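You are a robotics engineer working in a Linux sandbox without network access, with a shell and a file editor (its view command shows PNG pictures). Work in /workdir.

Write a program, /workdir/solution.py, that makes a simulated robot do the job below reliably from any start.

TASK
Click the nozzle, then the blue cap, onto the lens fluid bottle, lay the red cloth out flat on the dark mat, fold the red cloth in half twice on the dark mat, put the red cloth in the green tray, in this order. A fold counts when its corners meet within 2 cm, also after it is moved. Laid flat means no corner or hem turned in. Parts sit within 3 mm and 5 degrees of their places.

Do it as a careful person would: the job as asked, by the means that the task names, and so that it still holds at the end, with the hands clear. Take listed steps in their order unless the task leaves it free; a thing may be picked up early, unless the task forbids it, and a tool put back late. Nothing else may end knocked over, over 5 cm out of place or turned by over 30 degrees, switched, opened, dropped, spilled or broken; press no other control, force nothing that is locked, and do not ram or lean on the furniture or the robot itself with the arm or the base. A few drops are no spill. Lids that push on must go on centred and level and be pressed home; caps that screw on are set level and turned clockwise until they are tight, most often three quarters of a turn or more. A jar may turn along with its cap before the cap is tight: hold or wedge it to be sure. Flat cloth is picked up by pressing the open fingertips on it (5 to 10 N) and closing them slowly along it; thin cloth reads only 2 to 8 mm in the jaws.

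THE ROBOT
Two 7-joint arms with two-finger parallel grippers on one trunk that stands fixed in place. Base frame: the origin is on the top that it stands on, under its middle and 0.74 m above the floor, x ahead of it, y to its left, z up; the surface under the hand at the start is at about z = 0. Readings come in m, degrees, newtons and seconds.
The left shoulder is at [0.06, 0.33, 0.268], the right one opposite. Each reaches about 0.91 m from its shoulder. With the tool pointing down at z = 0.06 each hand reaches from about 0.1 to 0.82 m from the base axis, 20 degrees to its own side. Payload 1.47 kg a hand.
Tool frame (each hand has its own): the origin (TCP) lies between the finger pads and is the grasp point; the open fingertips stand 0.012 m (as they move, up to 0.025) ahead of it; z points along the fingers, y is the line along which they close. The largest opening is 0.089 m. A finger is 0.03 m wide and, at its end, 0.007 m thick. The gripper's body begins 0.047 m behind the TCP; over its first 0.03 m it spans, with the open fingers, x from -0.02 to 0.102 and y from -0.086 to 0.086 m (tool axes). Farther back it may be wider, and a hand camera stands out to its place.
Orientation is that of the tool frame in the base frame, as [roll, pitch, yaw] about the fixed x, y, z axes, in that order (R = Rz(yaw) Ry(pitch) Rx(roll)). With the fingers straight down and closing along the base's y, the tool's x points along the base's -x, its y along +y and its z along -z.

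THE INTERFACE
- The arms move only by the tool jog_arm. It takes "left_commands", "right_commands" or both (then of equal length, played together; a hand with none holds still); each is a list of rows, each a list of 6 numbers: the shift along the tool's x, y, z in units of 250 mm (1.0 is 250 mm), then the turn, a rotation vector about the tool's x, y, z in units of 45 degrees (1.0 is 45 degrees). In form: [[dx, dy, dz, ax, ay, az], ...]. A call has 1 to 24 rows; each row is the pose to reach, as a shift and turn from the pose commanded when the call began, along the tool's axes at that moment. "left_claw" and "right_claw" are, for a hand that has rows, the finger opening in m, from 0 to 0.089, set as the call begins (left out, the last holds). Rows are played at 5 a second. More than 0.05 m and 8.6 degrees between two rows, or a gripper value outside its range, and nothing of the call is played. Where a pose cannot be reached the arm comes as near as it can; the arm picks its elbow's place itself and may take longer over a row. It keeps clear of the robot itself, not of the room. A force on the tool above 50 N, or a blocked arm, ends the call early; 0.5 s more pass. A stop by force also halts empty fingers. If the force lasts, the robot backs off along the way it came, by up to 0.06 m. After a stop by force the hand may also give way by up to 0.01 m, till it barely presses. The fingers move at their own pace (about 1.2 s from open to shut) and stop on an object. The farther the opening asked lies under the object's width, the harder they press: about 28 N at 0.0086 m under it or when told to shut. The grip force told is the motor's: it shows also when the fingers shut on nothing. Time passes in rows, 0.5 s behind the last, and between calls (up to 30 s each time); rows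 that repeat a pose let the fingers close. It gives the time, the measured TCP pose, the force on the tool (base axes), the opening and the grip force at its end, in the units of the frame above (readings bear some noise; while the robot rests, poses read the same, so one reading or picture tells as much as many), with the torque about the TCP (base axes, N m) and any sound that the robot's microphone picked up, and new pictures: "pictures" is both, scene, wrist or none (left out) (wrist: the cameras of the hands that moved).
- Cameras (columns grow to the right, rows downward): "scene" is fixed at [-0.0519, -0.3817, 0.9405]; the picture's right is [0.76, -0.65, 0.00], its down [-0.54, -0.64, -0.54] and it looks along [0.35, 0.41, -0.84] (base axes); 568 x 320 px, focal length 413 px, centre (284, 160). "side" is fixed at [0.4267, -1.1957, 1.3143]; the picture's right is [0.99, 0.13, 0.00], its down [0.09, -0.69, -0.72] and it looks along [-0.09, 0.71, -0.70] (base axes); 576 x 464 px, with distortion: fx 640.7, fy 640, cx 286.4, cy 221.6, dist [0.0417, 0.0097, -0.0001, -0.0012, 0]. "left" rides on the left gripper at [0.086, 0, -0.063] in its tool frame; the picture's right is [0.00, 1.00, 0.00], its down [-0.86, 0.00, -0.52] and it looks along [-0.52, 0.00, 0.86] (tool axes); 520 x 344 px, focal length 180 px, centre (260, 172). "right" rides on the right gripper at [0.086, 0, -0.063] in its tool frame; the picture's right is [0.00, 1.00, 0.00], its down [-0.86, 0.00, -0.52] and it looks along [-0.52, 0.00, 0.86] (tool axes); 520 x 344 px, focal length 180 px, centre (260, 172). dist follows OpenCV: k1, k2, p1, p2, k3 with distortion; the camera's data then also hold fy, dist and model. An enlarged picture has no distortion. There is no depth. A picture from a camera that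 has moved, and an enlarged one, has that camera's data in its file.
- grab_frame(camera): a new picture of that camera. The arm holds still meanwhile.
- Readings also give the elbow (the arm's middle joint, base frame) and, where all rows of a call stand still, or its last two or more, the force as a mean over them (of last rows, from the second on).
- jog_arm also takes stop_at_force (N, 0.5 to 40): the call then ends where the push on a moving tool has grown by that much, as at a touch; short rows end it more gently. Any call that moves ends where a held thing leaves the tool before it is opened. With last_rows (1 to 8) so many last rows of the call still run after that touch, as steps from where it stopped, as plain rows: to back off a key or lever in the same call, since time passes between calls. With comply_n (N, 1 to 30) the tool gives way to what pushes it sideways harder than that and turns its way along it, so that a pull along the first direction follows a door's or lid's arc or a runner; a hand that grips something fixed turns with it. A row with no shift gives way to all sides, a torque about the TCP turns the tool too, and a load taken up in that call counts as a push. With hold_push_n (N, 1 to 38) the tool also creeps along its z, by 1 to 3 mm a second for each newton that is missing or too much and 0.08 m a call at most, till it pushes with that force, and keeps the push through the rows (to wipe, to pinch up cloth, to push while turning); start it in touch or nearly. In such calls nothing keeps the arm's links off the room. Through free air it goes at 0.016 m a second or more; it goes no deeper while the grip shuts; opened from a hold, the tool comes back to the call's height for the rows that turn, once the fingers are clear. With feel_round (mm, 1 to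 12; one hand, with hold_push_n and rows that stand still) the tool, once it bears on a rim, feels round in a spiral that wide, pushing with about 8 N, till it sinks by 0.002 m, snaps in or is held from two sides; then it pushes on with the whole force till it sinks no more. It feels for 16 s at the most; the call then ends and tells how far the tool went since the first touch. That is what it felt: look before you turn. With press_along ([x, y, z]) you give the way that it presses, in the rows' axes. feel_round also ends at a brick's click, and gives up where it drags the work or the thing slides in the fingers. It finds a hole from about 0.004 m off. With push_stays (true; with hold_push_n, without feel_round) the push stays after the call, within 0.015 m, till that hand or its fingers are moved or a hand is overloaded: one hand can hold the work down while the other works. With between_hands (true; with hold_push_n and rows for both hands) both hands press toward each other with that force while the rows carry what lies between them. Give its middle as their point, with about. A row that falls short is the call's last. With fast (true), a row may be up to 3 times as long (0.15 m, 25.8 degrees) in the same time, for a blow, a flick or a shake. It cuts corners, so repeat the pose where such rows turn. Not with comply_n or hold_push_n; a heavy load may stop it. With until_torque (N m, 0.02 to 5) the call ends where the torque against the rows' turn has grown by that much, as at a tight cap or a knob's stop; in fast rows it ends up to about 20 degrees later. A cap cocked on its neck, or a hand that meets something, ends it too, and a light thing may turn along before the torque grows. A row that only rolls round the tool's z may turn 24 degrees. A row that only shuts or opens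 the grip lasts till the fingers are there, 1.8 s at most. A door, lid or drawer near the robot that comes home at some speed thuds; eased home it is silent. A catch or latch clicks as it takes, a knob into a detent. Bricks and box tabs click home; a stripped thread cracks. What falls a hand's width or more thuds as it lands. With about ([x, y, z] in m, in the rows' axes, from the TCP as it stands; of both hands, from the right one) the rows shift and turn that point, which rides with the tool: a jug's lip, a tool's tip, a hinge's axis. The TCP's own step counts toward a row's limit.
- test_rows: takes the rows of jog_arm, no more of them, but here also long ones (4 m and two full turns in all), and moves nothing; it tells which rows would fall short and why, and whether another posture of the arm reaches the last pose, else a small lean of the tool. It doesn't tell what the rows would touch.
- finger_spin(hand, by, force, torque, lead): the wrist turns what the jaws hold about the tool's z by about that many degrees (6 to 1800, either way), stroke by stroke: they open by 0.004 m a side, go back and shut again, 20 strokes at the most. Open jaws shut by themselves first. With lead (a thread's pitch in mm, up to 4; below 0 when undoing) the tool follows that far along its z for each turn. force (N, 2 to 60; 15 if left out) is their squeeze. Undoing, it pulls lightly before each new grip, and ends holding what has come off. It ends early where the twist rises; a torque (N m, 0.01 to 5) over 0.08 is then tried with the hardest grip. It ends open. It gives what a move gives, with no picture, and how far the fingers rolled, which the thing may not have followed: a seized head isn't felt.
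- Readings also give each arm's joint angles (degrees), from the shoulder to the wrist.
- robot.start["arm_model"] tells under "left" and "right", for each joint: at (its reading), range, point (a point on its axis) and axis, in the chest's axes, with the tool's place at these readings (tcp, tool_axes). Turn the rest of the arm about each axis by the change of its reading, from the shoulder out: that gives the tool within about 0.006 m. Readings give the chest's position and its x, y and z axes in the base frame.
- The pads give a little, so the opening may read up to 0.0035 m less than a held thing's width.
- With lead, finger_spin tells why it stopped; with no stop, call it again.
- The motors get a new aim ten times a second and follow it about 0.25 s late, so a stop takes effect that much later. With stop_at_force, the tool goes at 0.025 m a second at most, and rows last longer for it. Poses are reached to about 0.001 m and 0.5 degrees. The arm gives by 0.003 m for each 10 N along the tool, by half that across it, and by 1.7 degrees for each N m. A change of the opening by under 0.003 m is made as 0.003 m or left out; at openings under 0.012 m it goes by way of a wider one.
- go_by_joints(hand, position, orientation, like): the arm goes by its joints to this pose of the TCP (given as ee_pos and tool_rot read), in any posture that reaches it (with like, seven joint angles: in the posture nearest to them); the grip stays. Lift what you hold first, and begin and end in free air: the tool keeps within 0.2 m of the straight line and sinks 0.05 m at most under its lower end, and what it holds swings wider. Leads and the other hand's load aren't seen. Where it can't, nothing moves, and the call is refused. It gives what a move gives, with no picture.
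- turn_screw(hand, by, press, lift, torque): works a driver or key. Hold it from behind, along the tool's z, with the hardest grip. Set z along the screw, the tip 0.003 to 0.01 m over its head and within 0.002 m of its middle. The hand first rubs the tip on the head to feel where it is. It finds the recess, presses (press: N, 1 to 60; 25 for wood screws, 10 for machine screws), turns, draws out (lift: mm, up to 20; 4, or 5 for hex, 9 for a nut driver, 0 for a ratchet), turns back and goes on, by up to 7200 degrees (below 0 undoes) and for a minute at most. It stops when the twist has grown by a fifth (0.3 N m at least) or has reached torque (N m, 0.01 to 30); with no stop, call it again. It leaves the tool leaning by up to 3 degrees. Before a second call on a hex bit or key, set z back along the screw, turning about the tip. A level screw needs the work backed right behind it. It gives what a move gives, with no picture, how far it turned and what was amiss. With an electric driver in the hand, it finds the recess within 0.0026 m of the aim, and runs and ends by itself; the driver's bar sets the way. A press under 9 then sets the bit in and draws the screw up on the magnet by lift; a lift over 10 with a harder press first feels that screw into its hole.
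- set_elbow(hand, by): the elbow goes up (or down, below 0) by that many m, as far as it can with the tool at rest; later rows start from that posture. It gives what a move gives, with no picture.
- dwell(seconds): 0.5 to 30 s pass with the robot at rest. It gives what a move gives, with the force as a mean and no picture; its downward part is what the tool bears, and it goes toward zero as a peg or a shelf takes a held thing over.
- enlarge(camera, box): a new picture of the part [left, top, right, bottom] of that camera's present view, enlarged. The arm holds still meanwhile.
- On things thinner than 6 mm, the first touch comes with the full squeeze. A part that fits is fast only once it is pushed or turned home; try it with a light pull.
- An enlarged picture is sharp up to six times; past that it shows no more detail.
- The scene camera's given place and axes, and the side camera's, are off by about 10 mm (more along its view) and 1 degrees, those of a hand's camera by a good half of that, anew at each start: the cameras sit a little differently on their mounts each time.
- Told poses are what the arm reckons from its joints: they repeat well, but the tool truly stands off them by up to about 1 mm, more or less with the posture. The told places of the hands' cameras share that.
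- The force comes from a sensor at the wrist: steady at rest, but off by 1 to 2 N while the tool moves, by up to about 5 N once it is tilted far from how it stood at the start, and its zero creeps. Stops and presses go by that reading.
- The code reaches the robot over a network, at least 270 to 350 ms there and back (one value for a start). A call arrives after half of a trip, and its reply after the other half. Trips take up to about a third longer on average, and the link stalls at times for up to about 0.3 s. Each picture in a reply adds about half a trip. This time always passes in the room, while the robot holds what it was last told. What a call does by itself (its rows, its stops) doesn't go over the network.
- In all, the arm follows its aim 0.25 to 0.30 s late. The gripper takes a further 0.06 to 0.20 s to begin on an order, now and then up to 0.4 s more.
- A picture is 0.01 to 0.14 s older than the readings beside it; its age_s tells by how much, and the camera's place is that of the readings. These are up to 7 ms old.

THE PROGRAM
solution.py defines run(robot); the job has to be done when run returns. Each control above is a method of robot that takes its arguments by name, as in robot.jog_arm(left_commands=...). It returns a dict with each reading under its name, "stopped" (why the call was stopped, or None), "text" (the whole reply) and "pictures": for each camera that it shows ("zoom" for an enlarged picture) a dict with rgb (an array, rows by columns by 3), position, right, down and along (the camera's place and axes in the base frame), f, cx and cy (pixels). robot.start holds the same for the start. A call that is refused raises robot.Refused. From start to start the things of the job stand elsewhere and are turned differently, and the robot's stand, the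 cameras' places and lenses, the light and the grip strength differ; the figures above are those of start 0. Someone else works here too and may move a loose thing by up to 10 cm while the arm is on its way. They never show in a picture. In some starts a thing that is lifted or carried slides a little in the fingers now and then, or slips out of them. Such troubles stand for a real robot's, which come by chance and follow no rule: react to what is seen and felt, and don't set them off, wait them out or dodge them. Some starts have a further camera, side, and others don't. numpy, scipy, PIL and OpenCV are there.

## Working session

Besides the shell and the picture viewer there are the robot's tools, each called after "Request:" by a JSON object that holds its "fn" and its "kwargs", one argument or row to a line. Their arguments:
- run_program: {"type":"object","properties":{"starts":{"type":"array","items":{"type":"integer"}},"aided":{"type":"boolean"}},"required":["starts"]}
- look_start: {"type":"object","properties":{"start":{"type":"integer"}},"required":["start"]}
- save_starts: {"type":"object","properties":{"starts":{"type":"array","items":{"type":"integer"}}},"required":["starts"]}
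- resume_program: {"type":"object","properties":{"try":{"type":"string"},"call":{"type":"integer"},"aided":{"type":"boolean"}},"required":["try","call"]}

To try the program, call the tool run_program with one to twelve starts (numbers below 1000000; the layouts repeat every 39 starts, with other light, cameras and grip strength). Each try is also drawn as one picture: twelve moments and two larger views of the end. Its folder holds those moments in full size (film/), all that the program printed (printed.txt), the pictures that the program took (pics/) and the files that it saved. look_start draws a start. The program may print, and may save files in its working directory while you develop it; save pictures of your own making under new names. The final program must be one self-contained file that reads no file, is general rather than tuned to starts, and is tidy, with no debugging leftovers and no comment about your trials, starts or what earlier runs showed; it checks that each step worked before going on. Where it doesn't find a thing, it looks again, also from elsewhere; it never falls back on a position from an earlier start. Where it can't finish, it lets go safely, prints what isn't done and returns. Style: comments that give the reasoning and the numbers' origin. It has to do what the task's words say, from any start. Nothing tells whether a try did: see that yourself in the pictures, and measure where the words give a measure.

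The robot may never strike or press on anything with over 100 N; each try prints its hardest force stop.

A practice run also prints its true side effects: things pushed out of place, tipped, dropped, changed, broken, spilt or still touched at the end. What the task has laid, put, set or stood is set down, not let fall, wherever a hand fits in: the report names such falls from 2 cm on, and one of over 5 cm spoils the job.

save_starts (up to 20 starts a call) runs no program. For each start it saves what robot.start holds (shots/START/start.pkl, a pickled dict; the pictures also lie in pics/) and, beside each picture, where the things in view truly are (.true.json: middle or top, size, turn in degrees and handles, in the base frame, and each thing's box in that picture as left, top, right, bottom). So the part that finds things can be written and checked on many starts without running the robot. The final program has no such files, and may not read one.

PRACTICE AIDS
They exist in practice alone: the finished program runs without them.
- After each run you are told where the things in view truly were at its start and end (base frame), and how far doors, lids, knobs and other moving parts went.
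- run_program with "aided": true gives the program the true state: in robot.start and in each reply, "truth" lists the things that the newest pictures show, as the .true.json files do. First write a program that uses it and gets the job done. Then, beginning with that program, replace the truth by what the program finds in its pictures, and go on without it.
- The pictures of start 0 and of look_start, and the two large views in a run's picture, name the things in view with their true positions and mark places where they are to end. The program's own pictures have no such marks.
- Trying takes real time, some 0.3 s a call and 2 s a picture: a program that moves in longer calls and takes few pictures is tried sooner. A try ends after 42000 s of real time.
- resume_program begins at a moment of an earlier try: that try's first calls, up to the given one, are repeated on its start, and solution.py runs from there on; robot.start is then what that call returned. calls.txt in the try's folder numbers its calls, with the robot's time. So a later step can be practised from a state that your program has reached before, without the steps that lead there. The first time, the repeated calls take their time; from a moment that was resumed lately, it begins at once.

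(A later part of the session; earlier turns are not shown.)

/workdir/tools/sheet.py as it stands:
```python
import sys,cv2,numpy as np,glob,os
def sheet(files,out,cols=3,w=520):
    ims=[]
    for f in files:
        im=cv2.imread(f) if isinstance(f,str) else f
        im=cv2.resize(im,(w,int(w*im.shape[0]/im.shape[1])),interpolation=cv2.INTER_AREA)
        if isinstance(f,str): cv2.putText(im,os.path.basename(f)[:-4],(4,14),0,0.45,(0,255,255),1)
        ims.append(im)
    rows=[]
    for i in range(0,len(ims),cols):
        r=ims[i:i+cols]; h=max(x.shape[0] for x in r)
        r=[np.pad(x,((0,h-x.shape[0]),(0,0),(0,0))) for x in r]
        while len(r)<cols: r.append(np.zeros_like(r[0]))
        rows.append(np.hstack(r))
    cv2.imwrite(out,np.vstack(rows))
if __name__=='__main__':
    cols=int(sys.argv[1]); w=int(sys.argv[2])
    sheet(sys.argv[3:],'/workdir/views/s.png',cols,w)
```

View /workdir/views/s.png

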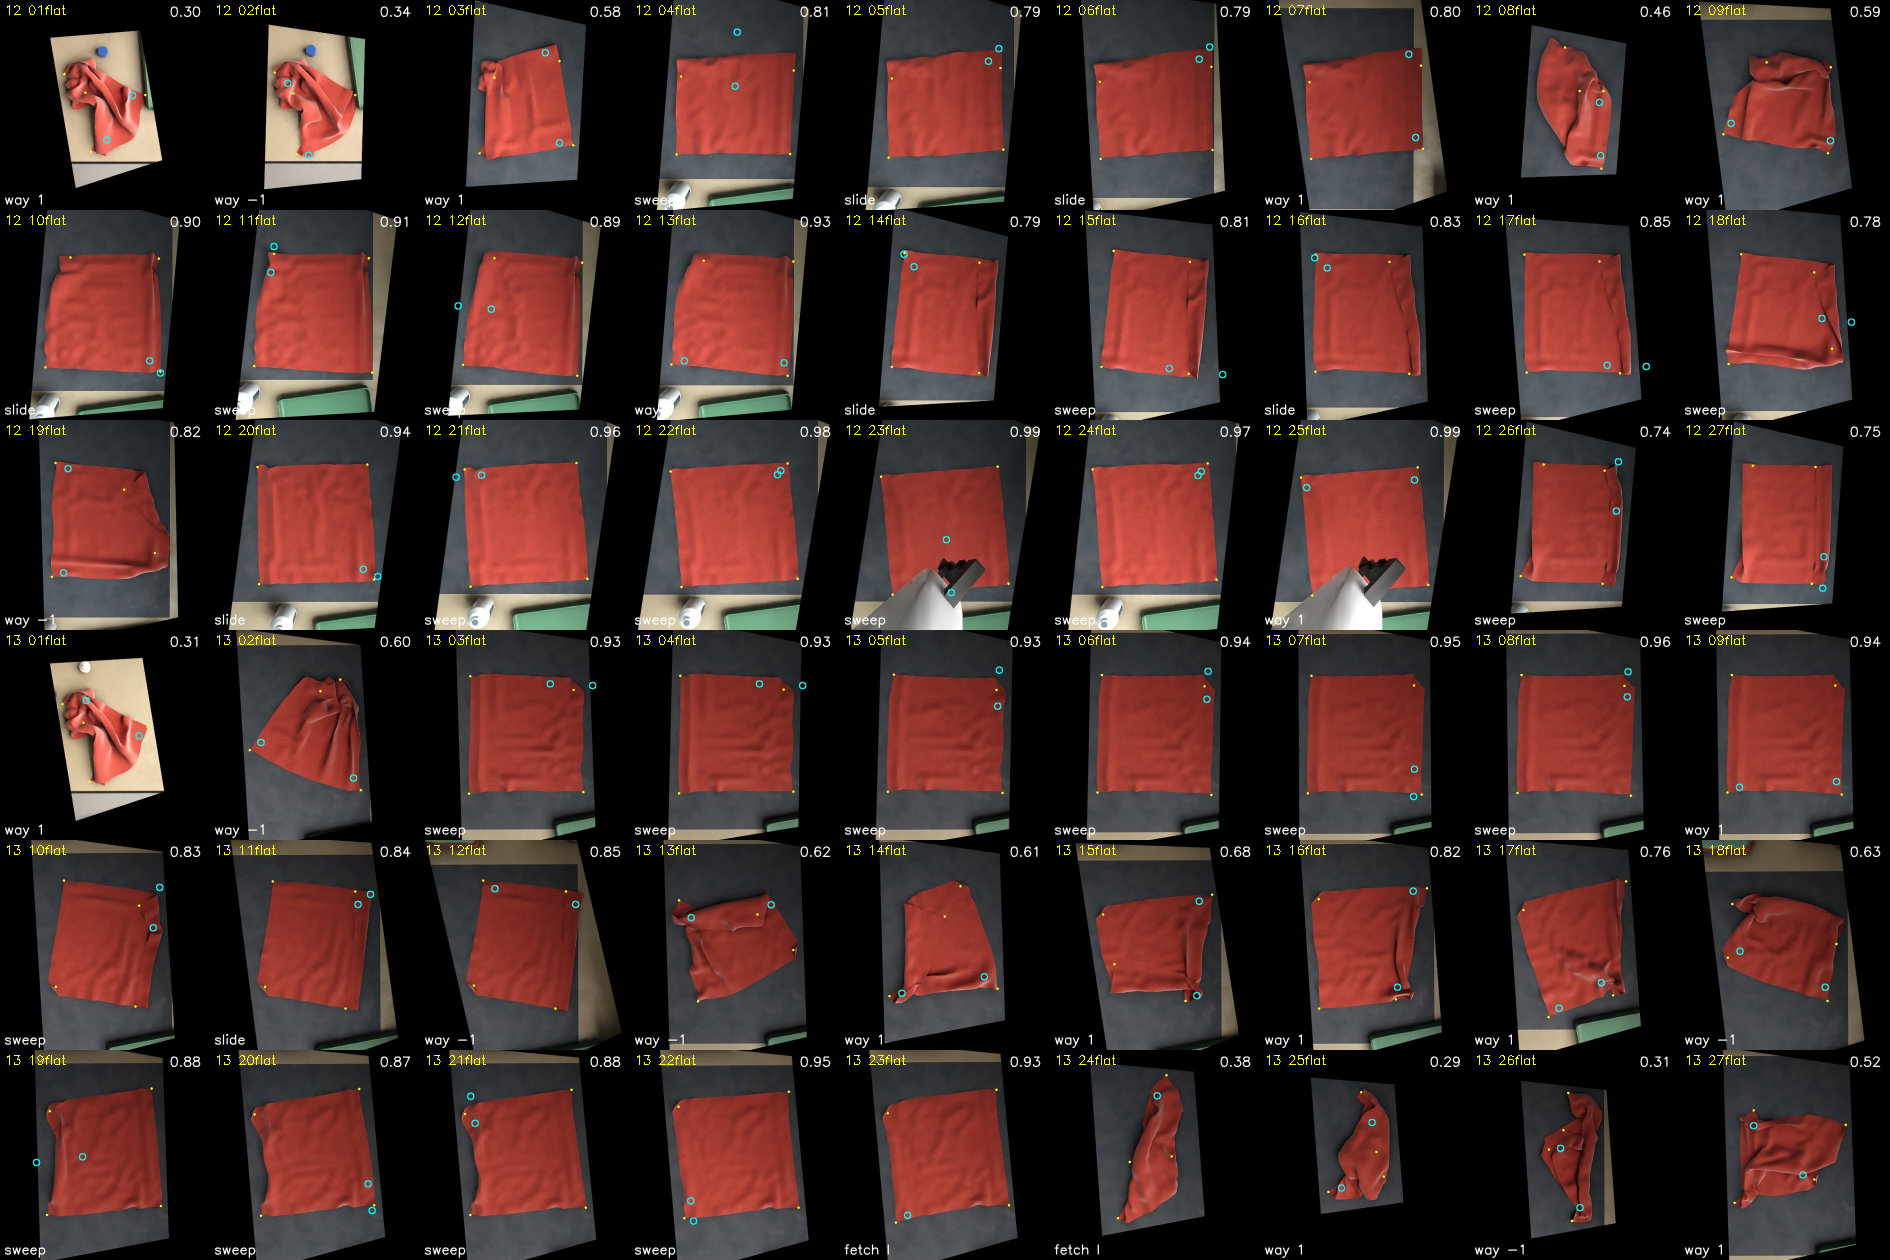

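```bash
cd /workdir; awk '/^LOOK 22 /,/^LOOK 23 /' runs/059_start12/log.txt | grep -v "^FAULT" | cut -c1-330 | tail -7; python3 tools/sheet.py 4 450 runs/059_start16/v_*strip.jpg
```

```text
  #411 jog_arm t836.5 real2067 {'hold_push_n': 3} | r n3 [0.4862, 0.2851, 0.0284] F[0.0, -1.1, 2.8] w0.012 g0.0 J[52, 62, 6, 60, -7, 44, -81] 
  #412 jog_arm t837.8 real2070 {} | l n2 [0.2431, 0.0573, 0.0656] F[0.3, 0.0, 0.0] w0.0125 g0.0 J[70, -14, -20, 169, -22, 10, -58] | r n2 [0.4858, 0.285, 0.0669] F[0.4, -0.6, 0.1] w0.0125 g0.2 J[52, 58, 6, 60, -7, 48, -81] 
  #413 jog_arm t839.5 real2071 {'left_claw': 0.089, 'right_claw': 0.089} | l n4 [0.2428, 0.0568, 0.2001] F[0.3, -0.1, -0.5] w0.0889 g0.0 J[73, -40, -16, 159, -16, 46, -61] | r n4 [0.4858, 0.2857, 0.2001] F[0.0, -0.3, -0.1] w0.0889 g0.0 J[51, 47, 8, 59, -7, 57, -81] 
  #414 jog_arm t850.6 real2078 {'stop_at_force': 15} | r n9 [0.3526, 0.092, 0.2009] F[0.6, 1.0, -0.5] w0.0889 g0.0 J[44, 7, 11, 114, -2, 55, -83] stopped in row 7 (right hand): the force on the tool changed by as much as was asked (hand on the other arm); the commanded pose now lies on the row's line, as far along as the tool go
  #415 jog_arm t853.0 real2079 {'stop_at_force': 15} | r n19 [0.3527, 0.0749, 0.2058] F[0.9, 1.4, -0.3] w0.0889 g0.1 J[44, 4, 11, 117, -1, 55, -77] stopped in row 2 (right hand): the force on the tool changed by as much as was asked (hand on the other arm); the commanded pose now lies on the row's line, as far along as the tool 
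  #416 go_by_joints t855.9 real2082 {'hand': 'left'} | l n0 [0.3101, 0.1654, 0.3373] F[0.1, 0.2, 0.3] w0.0889 g0.1 J[36, -47, 2, 141, -6, 73, 30] 
LOOK 23 flat call 418 t 855.9 area 0.923 open 0.99 top 0.008 sides [293. 251. 296. 255.] miss [ 4. -0.  0.  1.] d [290, 291, 288, 293, 412, 410] [(3, 69), (None, 79), (None, 163), (None, 172), (None, 39), (2, 97), (1, 98), (0, 81)] hems [289. 294. 289. 290.]
```

View /workdir/views/s.png

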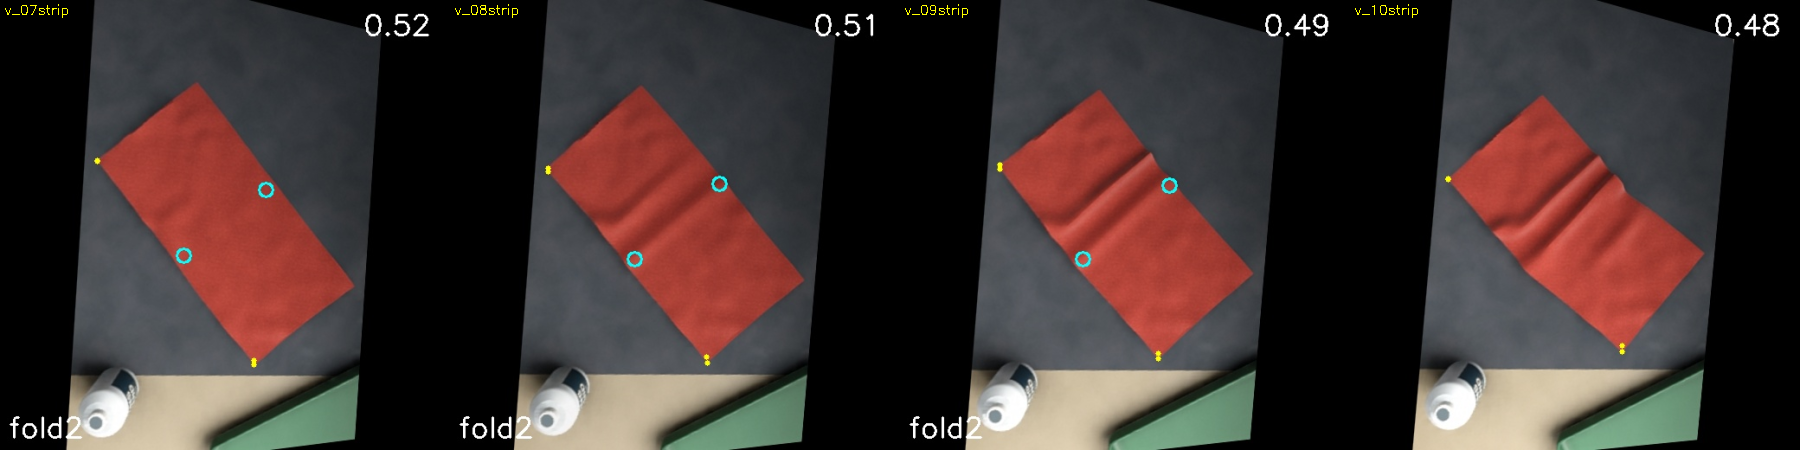

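```bash
cd /workdir; python3 - <<'E'
import glob,re,collections
pairs=[];sk=[]
for f in sorted(glob.glob('runs/05[19]_*/log.txt')+glob.glob('runs/050_*/log.txt')):
    on=False; r=None; first=True
    for l in open(f):
        if l.startswith('FOLD1'): on=False
        elif l.startswith('FOLD2'): on=True
        elif l.startswith('STAGE packet'): on=False
        elif on and l.startswith('RAISE'):
            m=re.search(r"'right', ([0-9.]+)",l); r=m and float(m[1])
        elif on and l.startswith('PINCH') and r:
            m=re.search(r"'right', ([0-9.]+)",l); pairs.append((round(r*1e4),round(float(m[1])*1e4))); r=None
        elif l.startswith('SKEW'):
            d=[float(x) for x in re.findall(r'[0-9.]+',l)]; sk.append('%.0f'%(1000*abs(d[0]-d[1])))
        elif l.startswith('STAGE flat'): sk.append('|')
print(pairs); print(' '.join(sk))
E
sed -n 1,30p dev/r21.py | cut -c1-260
```

```text
[(17, 17), (12, 12), (11, 11), (36, 24), (41, 27), (24, 24), (24, 24), (16, 16), (15, 15), (17, 17), (17, 12), (49, 15), (20, 20), (83, 16), (19, 19), (19, 19), (31, 19)]
9 0 | 4 | 13 5 | 6 0 | 7 1 | 6 | 19 14 13 | 2 | 15 2 7 3 | 11 7 | 9 3 | 3 3 | 13 1 | 15 6 | 10 0 | 10 0 | 1 | 14 13 9 3 | 10 2 | 8 5 2 | 15 4 13 6 | 14 3 | 11 2 13 5 | 1 | 3 2 | 21 2
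def lanes(fo,sh,front):
    s=fo.closed_side(sh,front); f=lambda side,sh_:round(1000*np.ptp(sh.span(*sh.lane(side%4,sh_))))
    LOG('LANES along',[f(s,x) for x in (.04,.25,.5,.75,.96)],'across(from open)',[f(s+1,x) for x in (.94,.75,.5,.25,.08)],'area %.3f'%(sh.area/SIDE**2))
def trial(b,fo,closed,share,kind,order1):
    sh=fo.view(tag='trial')
    if np.sort(sh.sides)[1]>0.175 or np.sort(sh.sides)[2]<0.24: return None
    hem,edge=fo.strip_line(sh,closed,share); across=unit(edge-hem); R=['right']
    inset={'edge':-0.009,'deep':0.037}.get(kind,0.013)
    pose=max((astride('right',hem+across*inset,azimuth(across)+t) for t in (180,0)),key=lambda p:min(fo.grip_room({'right':p}),0.005)); own={'right':pose}
    if fo.grip_room(own)<0: return 'x'
    ORDER[:]=order1; sort_corners(fo,sh,{'right':pose,'left':pose.but(xy=pose.xy+across*0.11)})
    fo.hover(own); fo.set_on(own,RIDGE); b.stay(R,3,hold_push_n=8)
    stop={'off24':.024,'off16':.016,'soft':.026,'step':.022,'hard':.022}.get(kind,.0055)
    fo.draw_in(own,8,2 if stop>.01 else 3,RIDGE,stop)
    if kind in('off24','off16','step','hard'):
        b.stay(R,6,hold_push_n=1); b.shift(R,up=0.0015,rest=1)
    if kind=='soft':
        b.stay(R,6,hold_push_n=1.5); b.stay(R,2,hold_push_n=1.5,claw=0.0)
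    elif kind in('step','hard'):
        b.stay(R,3,claw=.012 if kind=='step' else .009); F=6 if kind=='step' else 20
        b.stay(R,5,hold_push_n=F); b.stay(R,2,hold_push_n=F,claw=0.0)
    else: b.stay(R,claw=0.0)
    b.move({'right':pose.but(z=0.045)},speed=0.06,rest=1); w=b.opening('right')
    LOG('TRIAL',kind,share,w,b.reading['right_grasp_force']); peek(fo,'%s%d'%(kind,1e4*w))
    fo.unpinch(R,over=0.006,opening=0.045); return '%s:%d'%(kind,1e4*w)
KINDS=['off24','off16','soft','step','hard','edge','deep']
def cycle(b,fl,fo,out,mode):
    n0=COUNT[0]; sh=fl.lay_flat(); LOG('STAGE flat',COUNT[0]-n0); out.append('flat%d'%(COUNT[0]-n0))
    closed=fo.fold_once(sh)
    if closed is None: LOG('STAGE fold1 none'); out.append('none1'); return
```

```bash
cd /workdir && ls && wc -l dev/*.py && cat build.sh
```

```text
__pycache__
build.sh
dev
pics
queue.txt
runs
shots
solution.py
start0
tools
views
    37 dev/aid.py
    13 dev/aid2.py
    33 dev/aid3.py
   347 dev/assemble.py
   344 dev/assemble_v4.py
   147 dev/bench.py
   126 dev/bench_v4.py
   207 dev/cloth.py
   176 dev/cloth_v2.py
   184 dev/cloth_v3.py
   179 dev/cloth_v4.py
   208 dev/cloth_v5.py
   213 dev/cloth_v6.py
   150 dev/clothsee.py
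   152 dev/clothsee_v1.py
    40 dev/devtools.py
    23 dev/e1.py
    24 dev/e2.py
    24 dev/e3.py
    18 dev/e4.py
   412 dev/flatten.py
   284 dev/flatten_v2.py
   302 dev/flatten_v4.py
   319 dev/flatten_v5.py
   363 dev/flatten_v6.py
   370 dev/flatten_v7.py
   388 dev/flatten_v8.py
   273 dev/fold.py
    86 dev/fold2x.py
   281 dev/fold_v10.py
   281 dev/fold_v11.py
   173 dev/fold_v2.py
   193 dev/fold_v3.py
   247 dev/fold_v4.py
   256 dev/fold_v5.py
   251 dev/fold_v6.py
   247 dev/fold_v7.py
   265 dev/fold_v8.py
   248 dev/fold_v9.py
    93 dev/hooks.py
    92 dev/lib0.py
    64 dev/main.py
    60 dev/main_v1.py
   233 dev/motion.py
   215 dev/motion_v4.py
   410 dev/old_cloth.py
    34 dev/r10.py
    17 dev/r11.py
    46 dev/r12.py
     9 dev/r13.py
    26 dev/r14.py
    57 dev/r15.py
    48 dev/r16.py
    34 dev/r17.py
    37 dev/r18.py
    42 dev/r19.py
    52 dev/r20.py
    78 dev/r21.py
     2 dev/r22.py
    40 dev/r23.py
    28 dev/r24.py
    44 dev/r25.py
    45 dev/r26.py
     3 dev/r6.py
     9 dev/r7.py
    27 dev/r8.py
    43 dev/r9.py
    21 dev/res.py
    20 dev/res2.py
    77 dev/space.py
    75 dev/space_v4.py
   137 dev/things.py
   226 dev/vision.py
    37 dev/x1.py
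    18 dev/x2.py
    34 dev/x3.py
    56 dev/x4.py
   133 dev/x5.py
   110 dev/x6.py
    69 dev/x7.py
    34 dev/xbase.py
 10819 total
#!/bin/sh
# ./build.sh rNN  -> dev build;  ./build.sh clean -> final build
cd /workdir; f=""; for p in motion vision space clothsee things bench assemble cloth flatten fold main; do f="$f dev/$p.py"; done
if [ "$1" = clean ]; then cat $f | grep -v '#DEV' | sed -e 's/view(tag=[^)]*)/view()/' -e 's/def view(self, tag="")/def view(self)/' > solution.py; python3 tools/names.py solution.py all
else for p in devtools aid3 hooks "$@"; do f="$f dev/$p.py"; done; cat $f > solution.py; python3 tools/names.py solution.py; fi
python3 -m py_compile solution.py
```

```bash
cd /workdir && cat dev/cloth.py
```

```text
# The cloth bends in lengths of about 15 mm. Fingers set this far apart raise a sharp ridge even when
# they stand 7 mm off; from 50 mm a piece may wedge flat across the jaws, and at 34 mm none rises.
RIDGE = 0.043


def midpoint(poses):
    return (poses["left"].xy + poses["right"].xy) / 2


def bearing(poses):
    """Azimuth of the line from the right hand to the left."""
    return azimuth(poses["left"].xy - poses["right"].xy)


def width(poses):
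    return dist(poses["left"].xy, poses["right"].xy)


def carried(poses, middle, z, turn=0.0, wider=0.0):
    """Two hands moved as one body: turned about their middle, which goes to a new place."""
    spin = np.array([heading(turn), left_of(heading(turn))]).T
    offsets = {hand: spin @ (pose.xy - midpoint(poses)) for hand, pose in poses.items()}
    return {hand: Pose(middle + offsets[hand] + unit(offsets[hand]) * wider / 2, z, pose.yaw + turn, spin @ pose.lean)
            for hand, pose in poses.items()}


def tipped(pose, lean, height):
    """The hand leant further about its fingertips, which go to this height."""
    leant = pose.but(lean=pose.lean + lean)
    p = np.array([*(pose.p + FINGERTIP * pose.R[:, 2])[:2], height]) - FINGERTIP * leant.R[:, 2]
    return leant.but(xy=p, z=p[2])


def upright(poses):
    return {hand: pose.but(lean=(0, 0)) for hand, pose in poses.items()}


def eased(poses):
    """The poses, leant as far as the arms need to reach them and to keep clear of each other."""
    poses = {hand: within_reach(hand, pose) for hand, pose in poses.items()}
    if len(poses) < 2:
        return poses
    # It is the wrist of the arm that is stretched out the more that can keep back.
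    hand = "right" if arm_radius("right", poses["right"].xy) > arm_radius("left", poses["left"].xy) - 0.15 else "left"
    pose, other = poses[hand], body(OTHER[hand], poses[OTHER[hand]])
    way = heading(arm_azimuth(hand, pose.xy) + (25 if hand == "right" else -10))
    for lean in range(0, 25, 3):
        leant = tipped(pose, way * lean, pose.z + FINGERTIP * pose.R[2, 2])
        if gap(other, body(hand, leant)) > (0.008 if hand == "right" else 0.025):
            break
    return {**poses, hand: leant}


def above(poses):
    """Where hands come to their grips and leave them: high over them, and close hands 6 cm farther apart."""
    if len(poses) == 2:
        return eased(carried(poses, midpoint(poses), CLEAR, wider=np.clip(0.27 - width(poses), 0, 0.06)))
    return {hand: within_reach(hand, pose.but(z=CLEAR)) for hand, pose in poses.items()}


def by_hand(steps):
    """A list of steps, each with a pose for every hand at work, as a list of poses for each hand."""
    steps = [eased(step) for step in steps]
    return {hand: [step[hand] for step in steps] for hand in steps[0]}


def strain(poses):
    """A small cost for leaning and for wrists far from the middle of their range, in m of room."""
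    return sum(np.linalg.norm(pose.lean) / 5000 + abs(pose.yaw - arm_azimuth(hand, pose.xy)) / 100000
               for hand, pose in poses.items())


class ClothWork:
    """What all work on the cloth needs: seeing it, pinching it and letting it go."""

    def __init__(self, bench):
        self.bench, self.room = bench, bench.room
        self.trail = []

    def view(self, tag=""):
        """The cloth's shape, from above and enlarged."""
        bench, mat = self.bench, self.room.mat
        around = self.room.things["cloth"]
        for turn in (20, -25, 70, 0):
            hand = "right" if around[1] < mat.middle[1] - 0.24 else "left"
            yaw = arm_azimuth(hand, around) + (turn if hand == "left" else -turn)
            picture = bench.look(hand, around, 0.42, yaw)
            shape = find_cloth(picture, mat, around, 0.4, 0.002)
            if shape is None:
                around = mat.middle if hand == "right" else mat.middle - (0.1, 0.45)
                continue
            around = self.room.things["cloth"] = shape.middle
            if shape.whole:
                break
        if shape is None:
            raise Failed("the red cloth is nowhere in sight")
        picture = bench.close_up(hand, picture, at_height(shape.line, 0.002))
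        shape = find_cloth(picture, mat, shape.middle, 0.26) or shape
        label(self, shape, picture, hand, tag)  #DEV
        return shape

    def hover(self, poses):
        """Bring the hands over their grips, first the one with the freer way; a hand with none waits aside."""
        bench, over = self.bench, above(poses)

        def room(hand):
            return gap(body(hand, over[hand]), body(OTHER[hand], bench.aim[OTHER[hand]]))

        for hand in HANDS:
            if hand not in poses or (len(poses) == 2 and max(map(room, HANDS)) < 0.08):
                bench.park(hand)
        if not all(bench.go(hand, over[hand]) for hand in sorted(over, key=room, reverse=True)):
            raise Setback("a hand could not get over the cloth")

    def set_on(self, poses, opening, thickness=0.012):
        """Set the fingertips, opened so far, on the cloth."""
        low = {hand: pose.but(z=0.05) for hand, pose in poses.items()}
        self.bench.move(low, claw=opening, rest=1)
        if self.shortfall(low) > 0.008:
            self.withdraw(poses)
            raise Setback("a hand could not get down to the cloth")
        for hand, pose in poses.items():
            self.bench.touch(hand, pose, thickness)
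        self.trail = [{hand: self.bench.aim[hand].but(z=0.05) for hand in HANDS}]

    def shortfall(self, poses):
        return max(dist(self.bench.aim[hand].p, pose.p) for hand, pose in poses.items())

    def carry(self, steps, **options):
        """Take the held cloth through these steps. If the arms can't, it goes back the way it came and is let go."""
        self.bench.move(by_hand(steps), **options)
        off = [self.shortfall(eased(step)) for step in steps]
        if off[-1] < 0.012:
            self.trail += steps
            return
        back = [{hand: step[hand] for hand in steps[0]} for step in self.trail + steps[:int(np.argmin(off))]][::-1]
        self.bench.move(by_hand(back), speed=0.12)
        self.unpinch(list(steps[0]))
        raise Setback("the arms could not go all the way with the cloth")

    def nip(self, poses, opening, push, rows):
        """Set the open fingertips on the cloth, press for so many rows, and shut them; returns the hands that hold it."""
        self.set_on(poses, opening)
        if rows:
            self.bench.stay(poses, rows, hold_push_n=push)
        self.bench.stay(poses, 2, hold_push_n=push, claw=0.0055)
        return self.shut(poses)

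    def pinch(self, poses):
        """Pinch up the top layer of cloth under each hand; returns the hands that hold it.

        Shut before the push has built up, the fingers take only the top layer. A hand that gets
        nothing tries once more: wider, firmer and a little farther in.
        """
        held = self.nip(poses, 0.045, 6, 0)
        empty = {hand: pose.but(xy=pose.xy + 0.007 * unit(self.room.things["cloth"] - pose.xy))
                 for hand, pose in poses.items() if hand not in held}
        if empty:
            self.nip(empty, 0.06, 9, 2)
        return self.holding(poses)

    def draw_in(self, poses, push, steps=3, start=RIDGE, stop=0.0055):
        """Close the fingers in steps along the cloth, under a push that has built up before."""
        for opening in np.linspace(start, stop, steps + 1)[1:]:
            self.bench.move({hand: pose.but(z=self.bench.aim[hand].z) for hand, pose in poses.items()},
                            rest=1, hold_push_n=push, claw=opening)

    def shut(self, hands):
        self.bench.stay(hands, claw=0.0)
        self.bench.shift(hands, up=0.02, speed=0.1, rest=1)
        LOG("PINCH", [(h, self.bench.opening(h), self.bench.reading[h + "_grasp_force"]) for h in hands])  #DEV
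        return self.holding(hands)

    def holding(self, hands):
        # One layer of cloth reads about 1 mm in the jaws.
        return [hand for hand in hands if self.bench.opening(hand) > 0.0006]

    def unpinch(self, hands, way=(0.0, 0.0), over=0.004, opening=0.055):
        """Open under a light push, the rear finger standing still: that draws the ridge out flat again."""
        bench, goals = self.bench, {}
        bench.move({hand: bench.aim[hand].but(z=FINGERTIP + over) for hand in hands}, speed=0.1)
        bench.stay(hands, 2, hold_push_n=5)
        for hand in hands:
            pose = bench.aim[hand]
            jaws = heading(pose.yaw + 90)
            goals[hand] = pose.but(xy=pose.xy + jaws * 0.45 * opening * np.clip(1.6 * jaws @ way, -1, 1))
        bench.move(goals, speed=0.03, rest=2, claw=opening, hold_push_n=5)
        self.withdraw(hands)

    def withdraw(self, hands):
        self.bench.shift(hands, up=0.04, speed=0.1)
        self.bench.move(above({hand: self.bench.aim[hand] for hand in hands}), claw=OPEN)

    def grip_room(self, poses):
        """The least room that the hands have at these grips and on their way down to them."""
        room = self.room.margin(poses)
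        return min(room, self.room.margin(above(poses)) + 0.005) if room > -0.01 else room

    def path_room(self, steps):
        """The least room that the hands, and the cloth that hangs between them, have along a path."""
        room = []
        for step in steps:
            line = np.linspace(step["left"].xy, step["right"].xy, 12)
            near = np.linalg.norm(line - self.room.things["bottle"], axis=1).min()
            room += [self.room.margin(eased(step)), near - 0.05 if step["left"].z < 0.35 else 1]
        return min(room)
```

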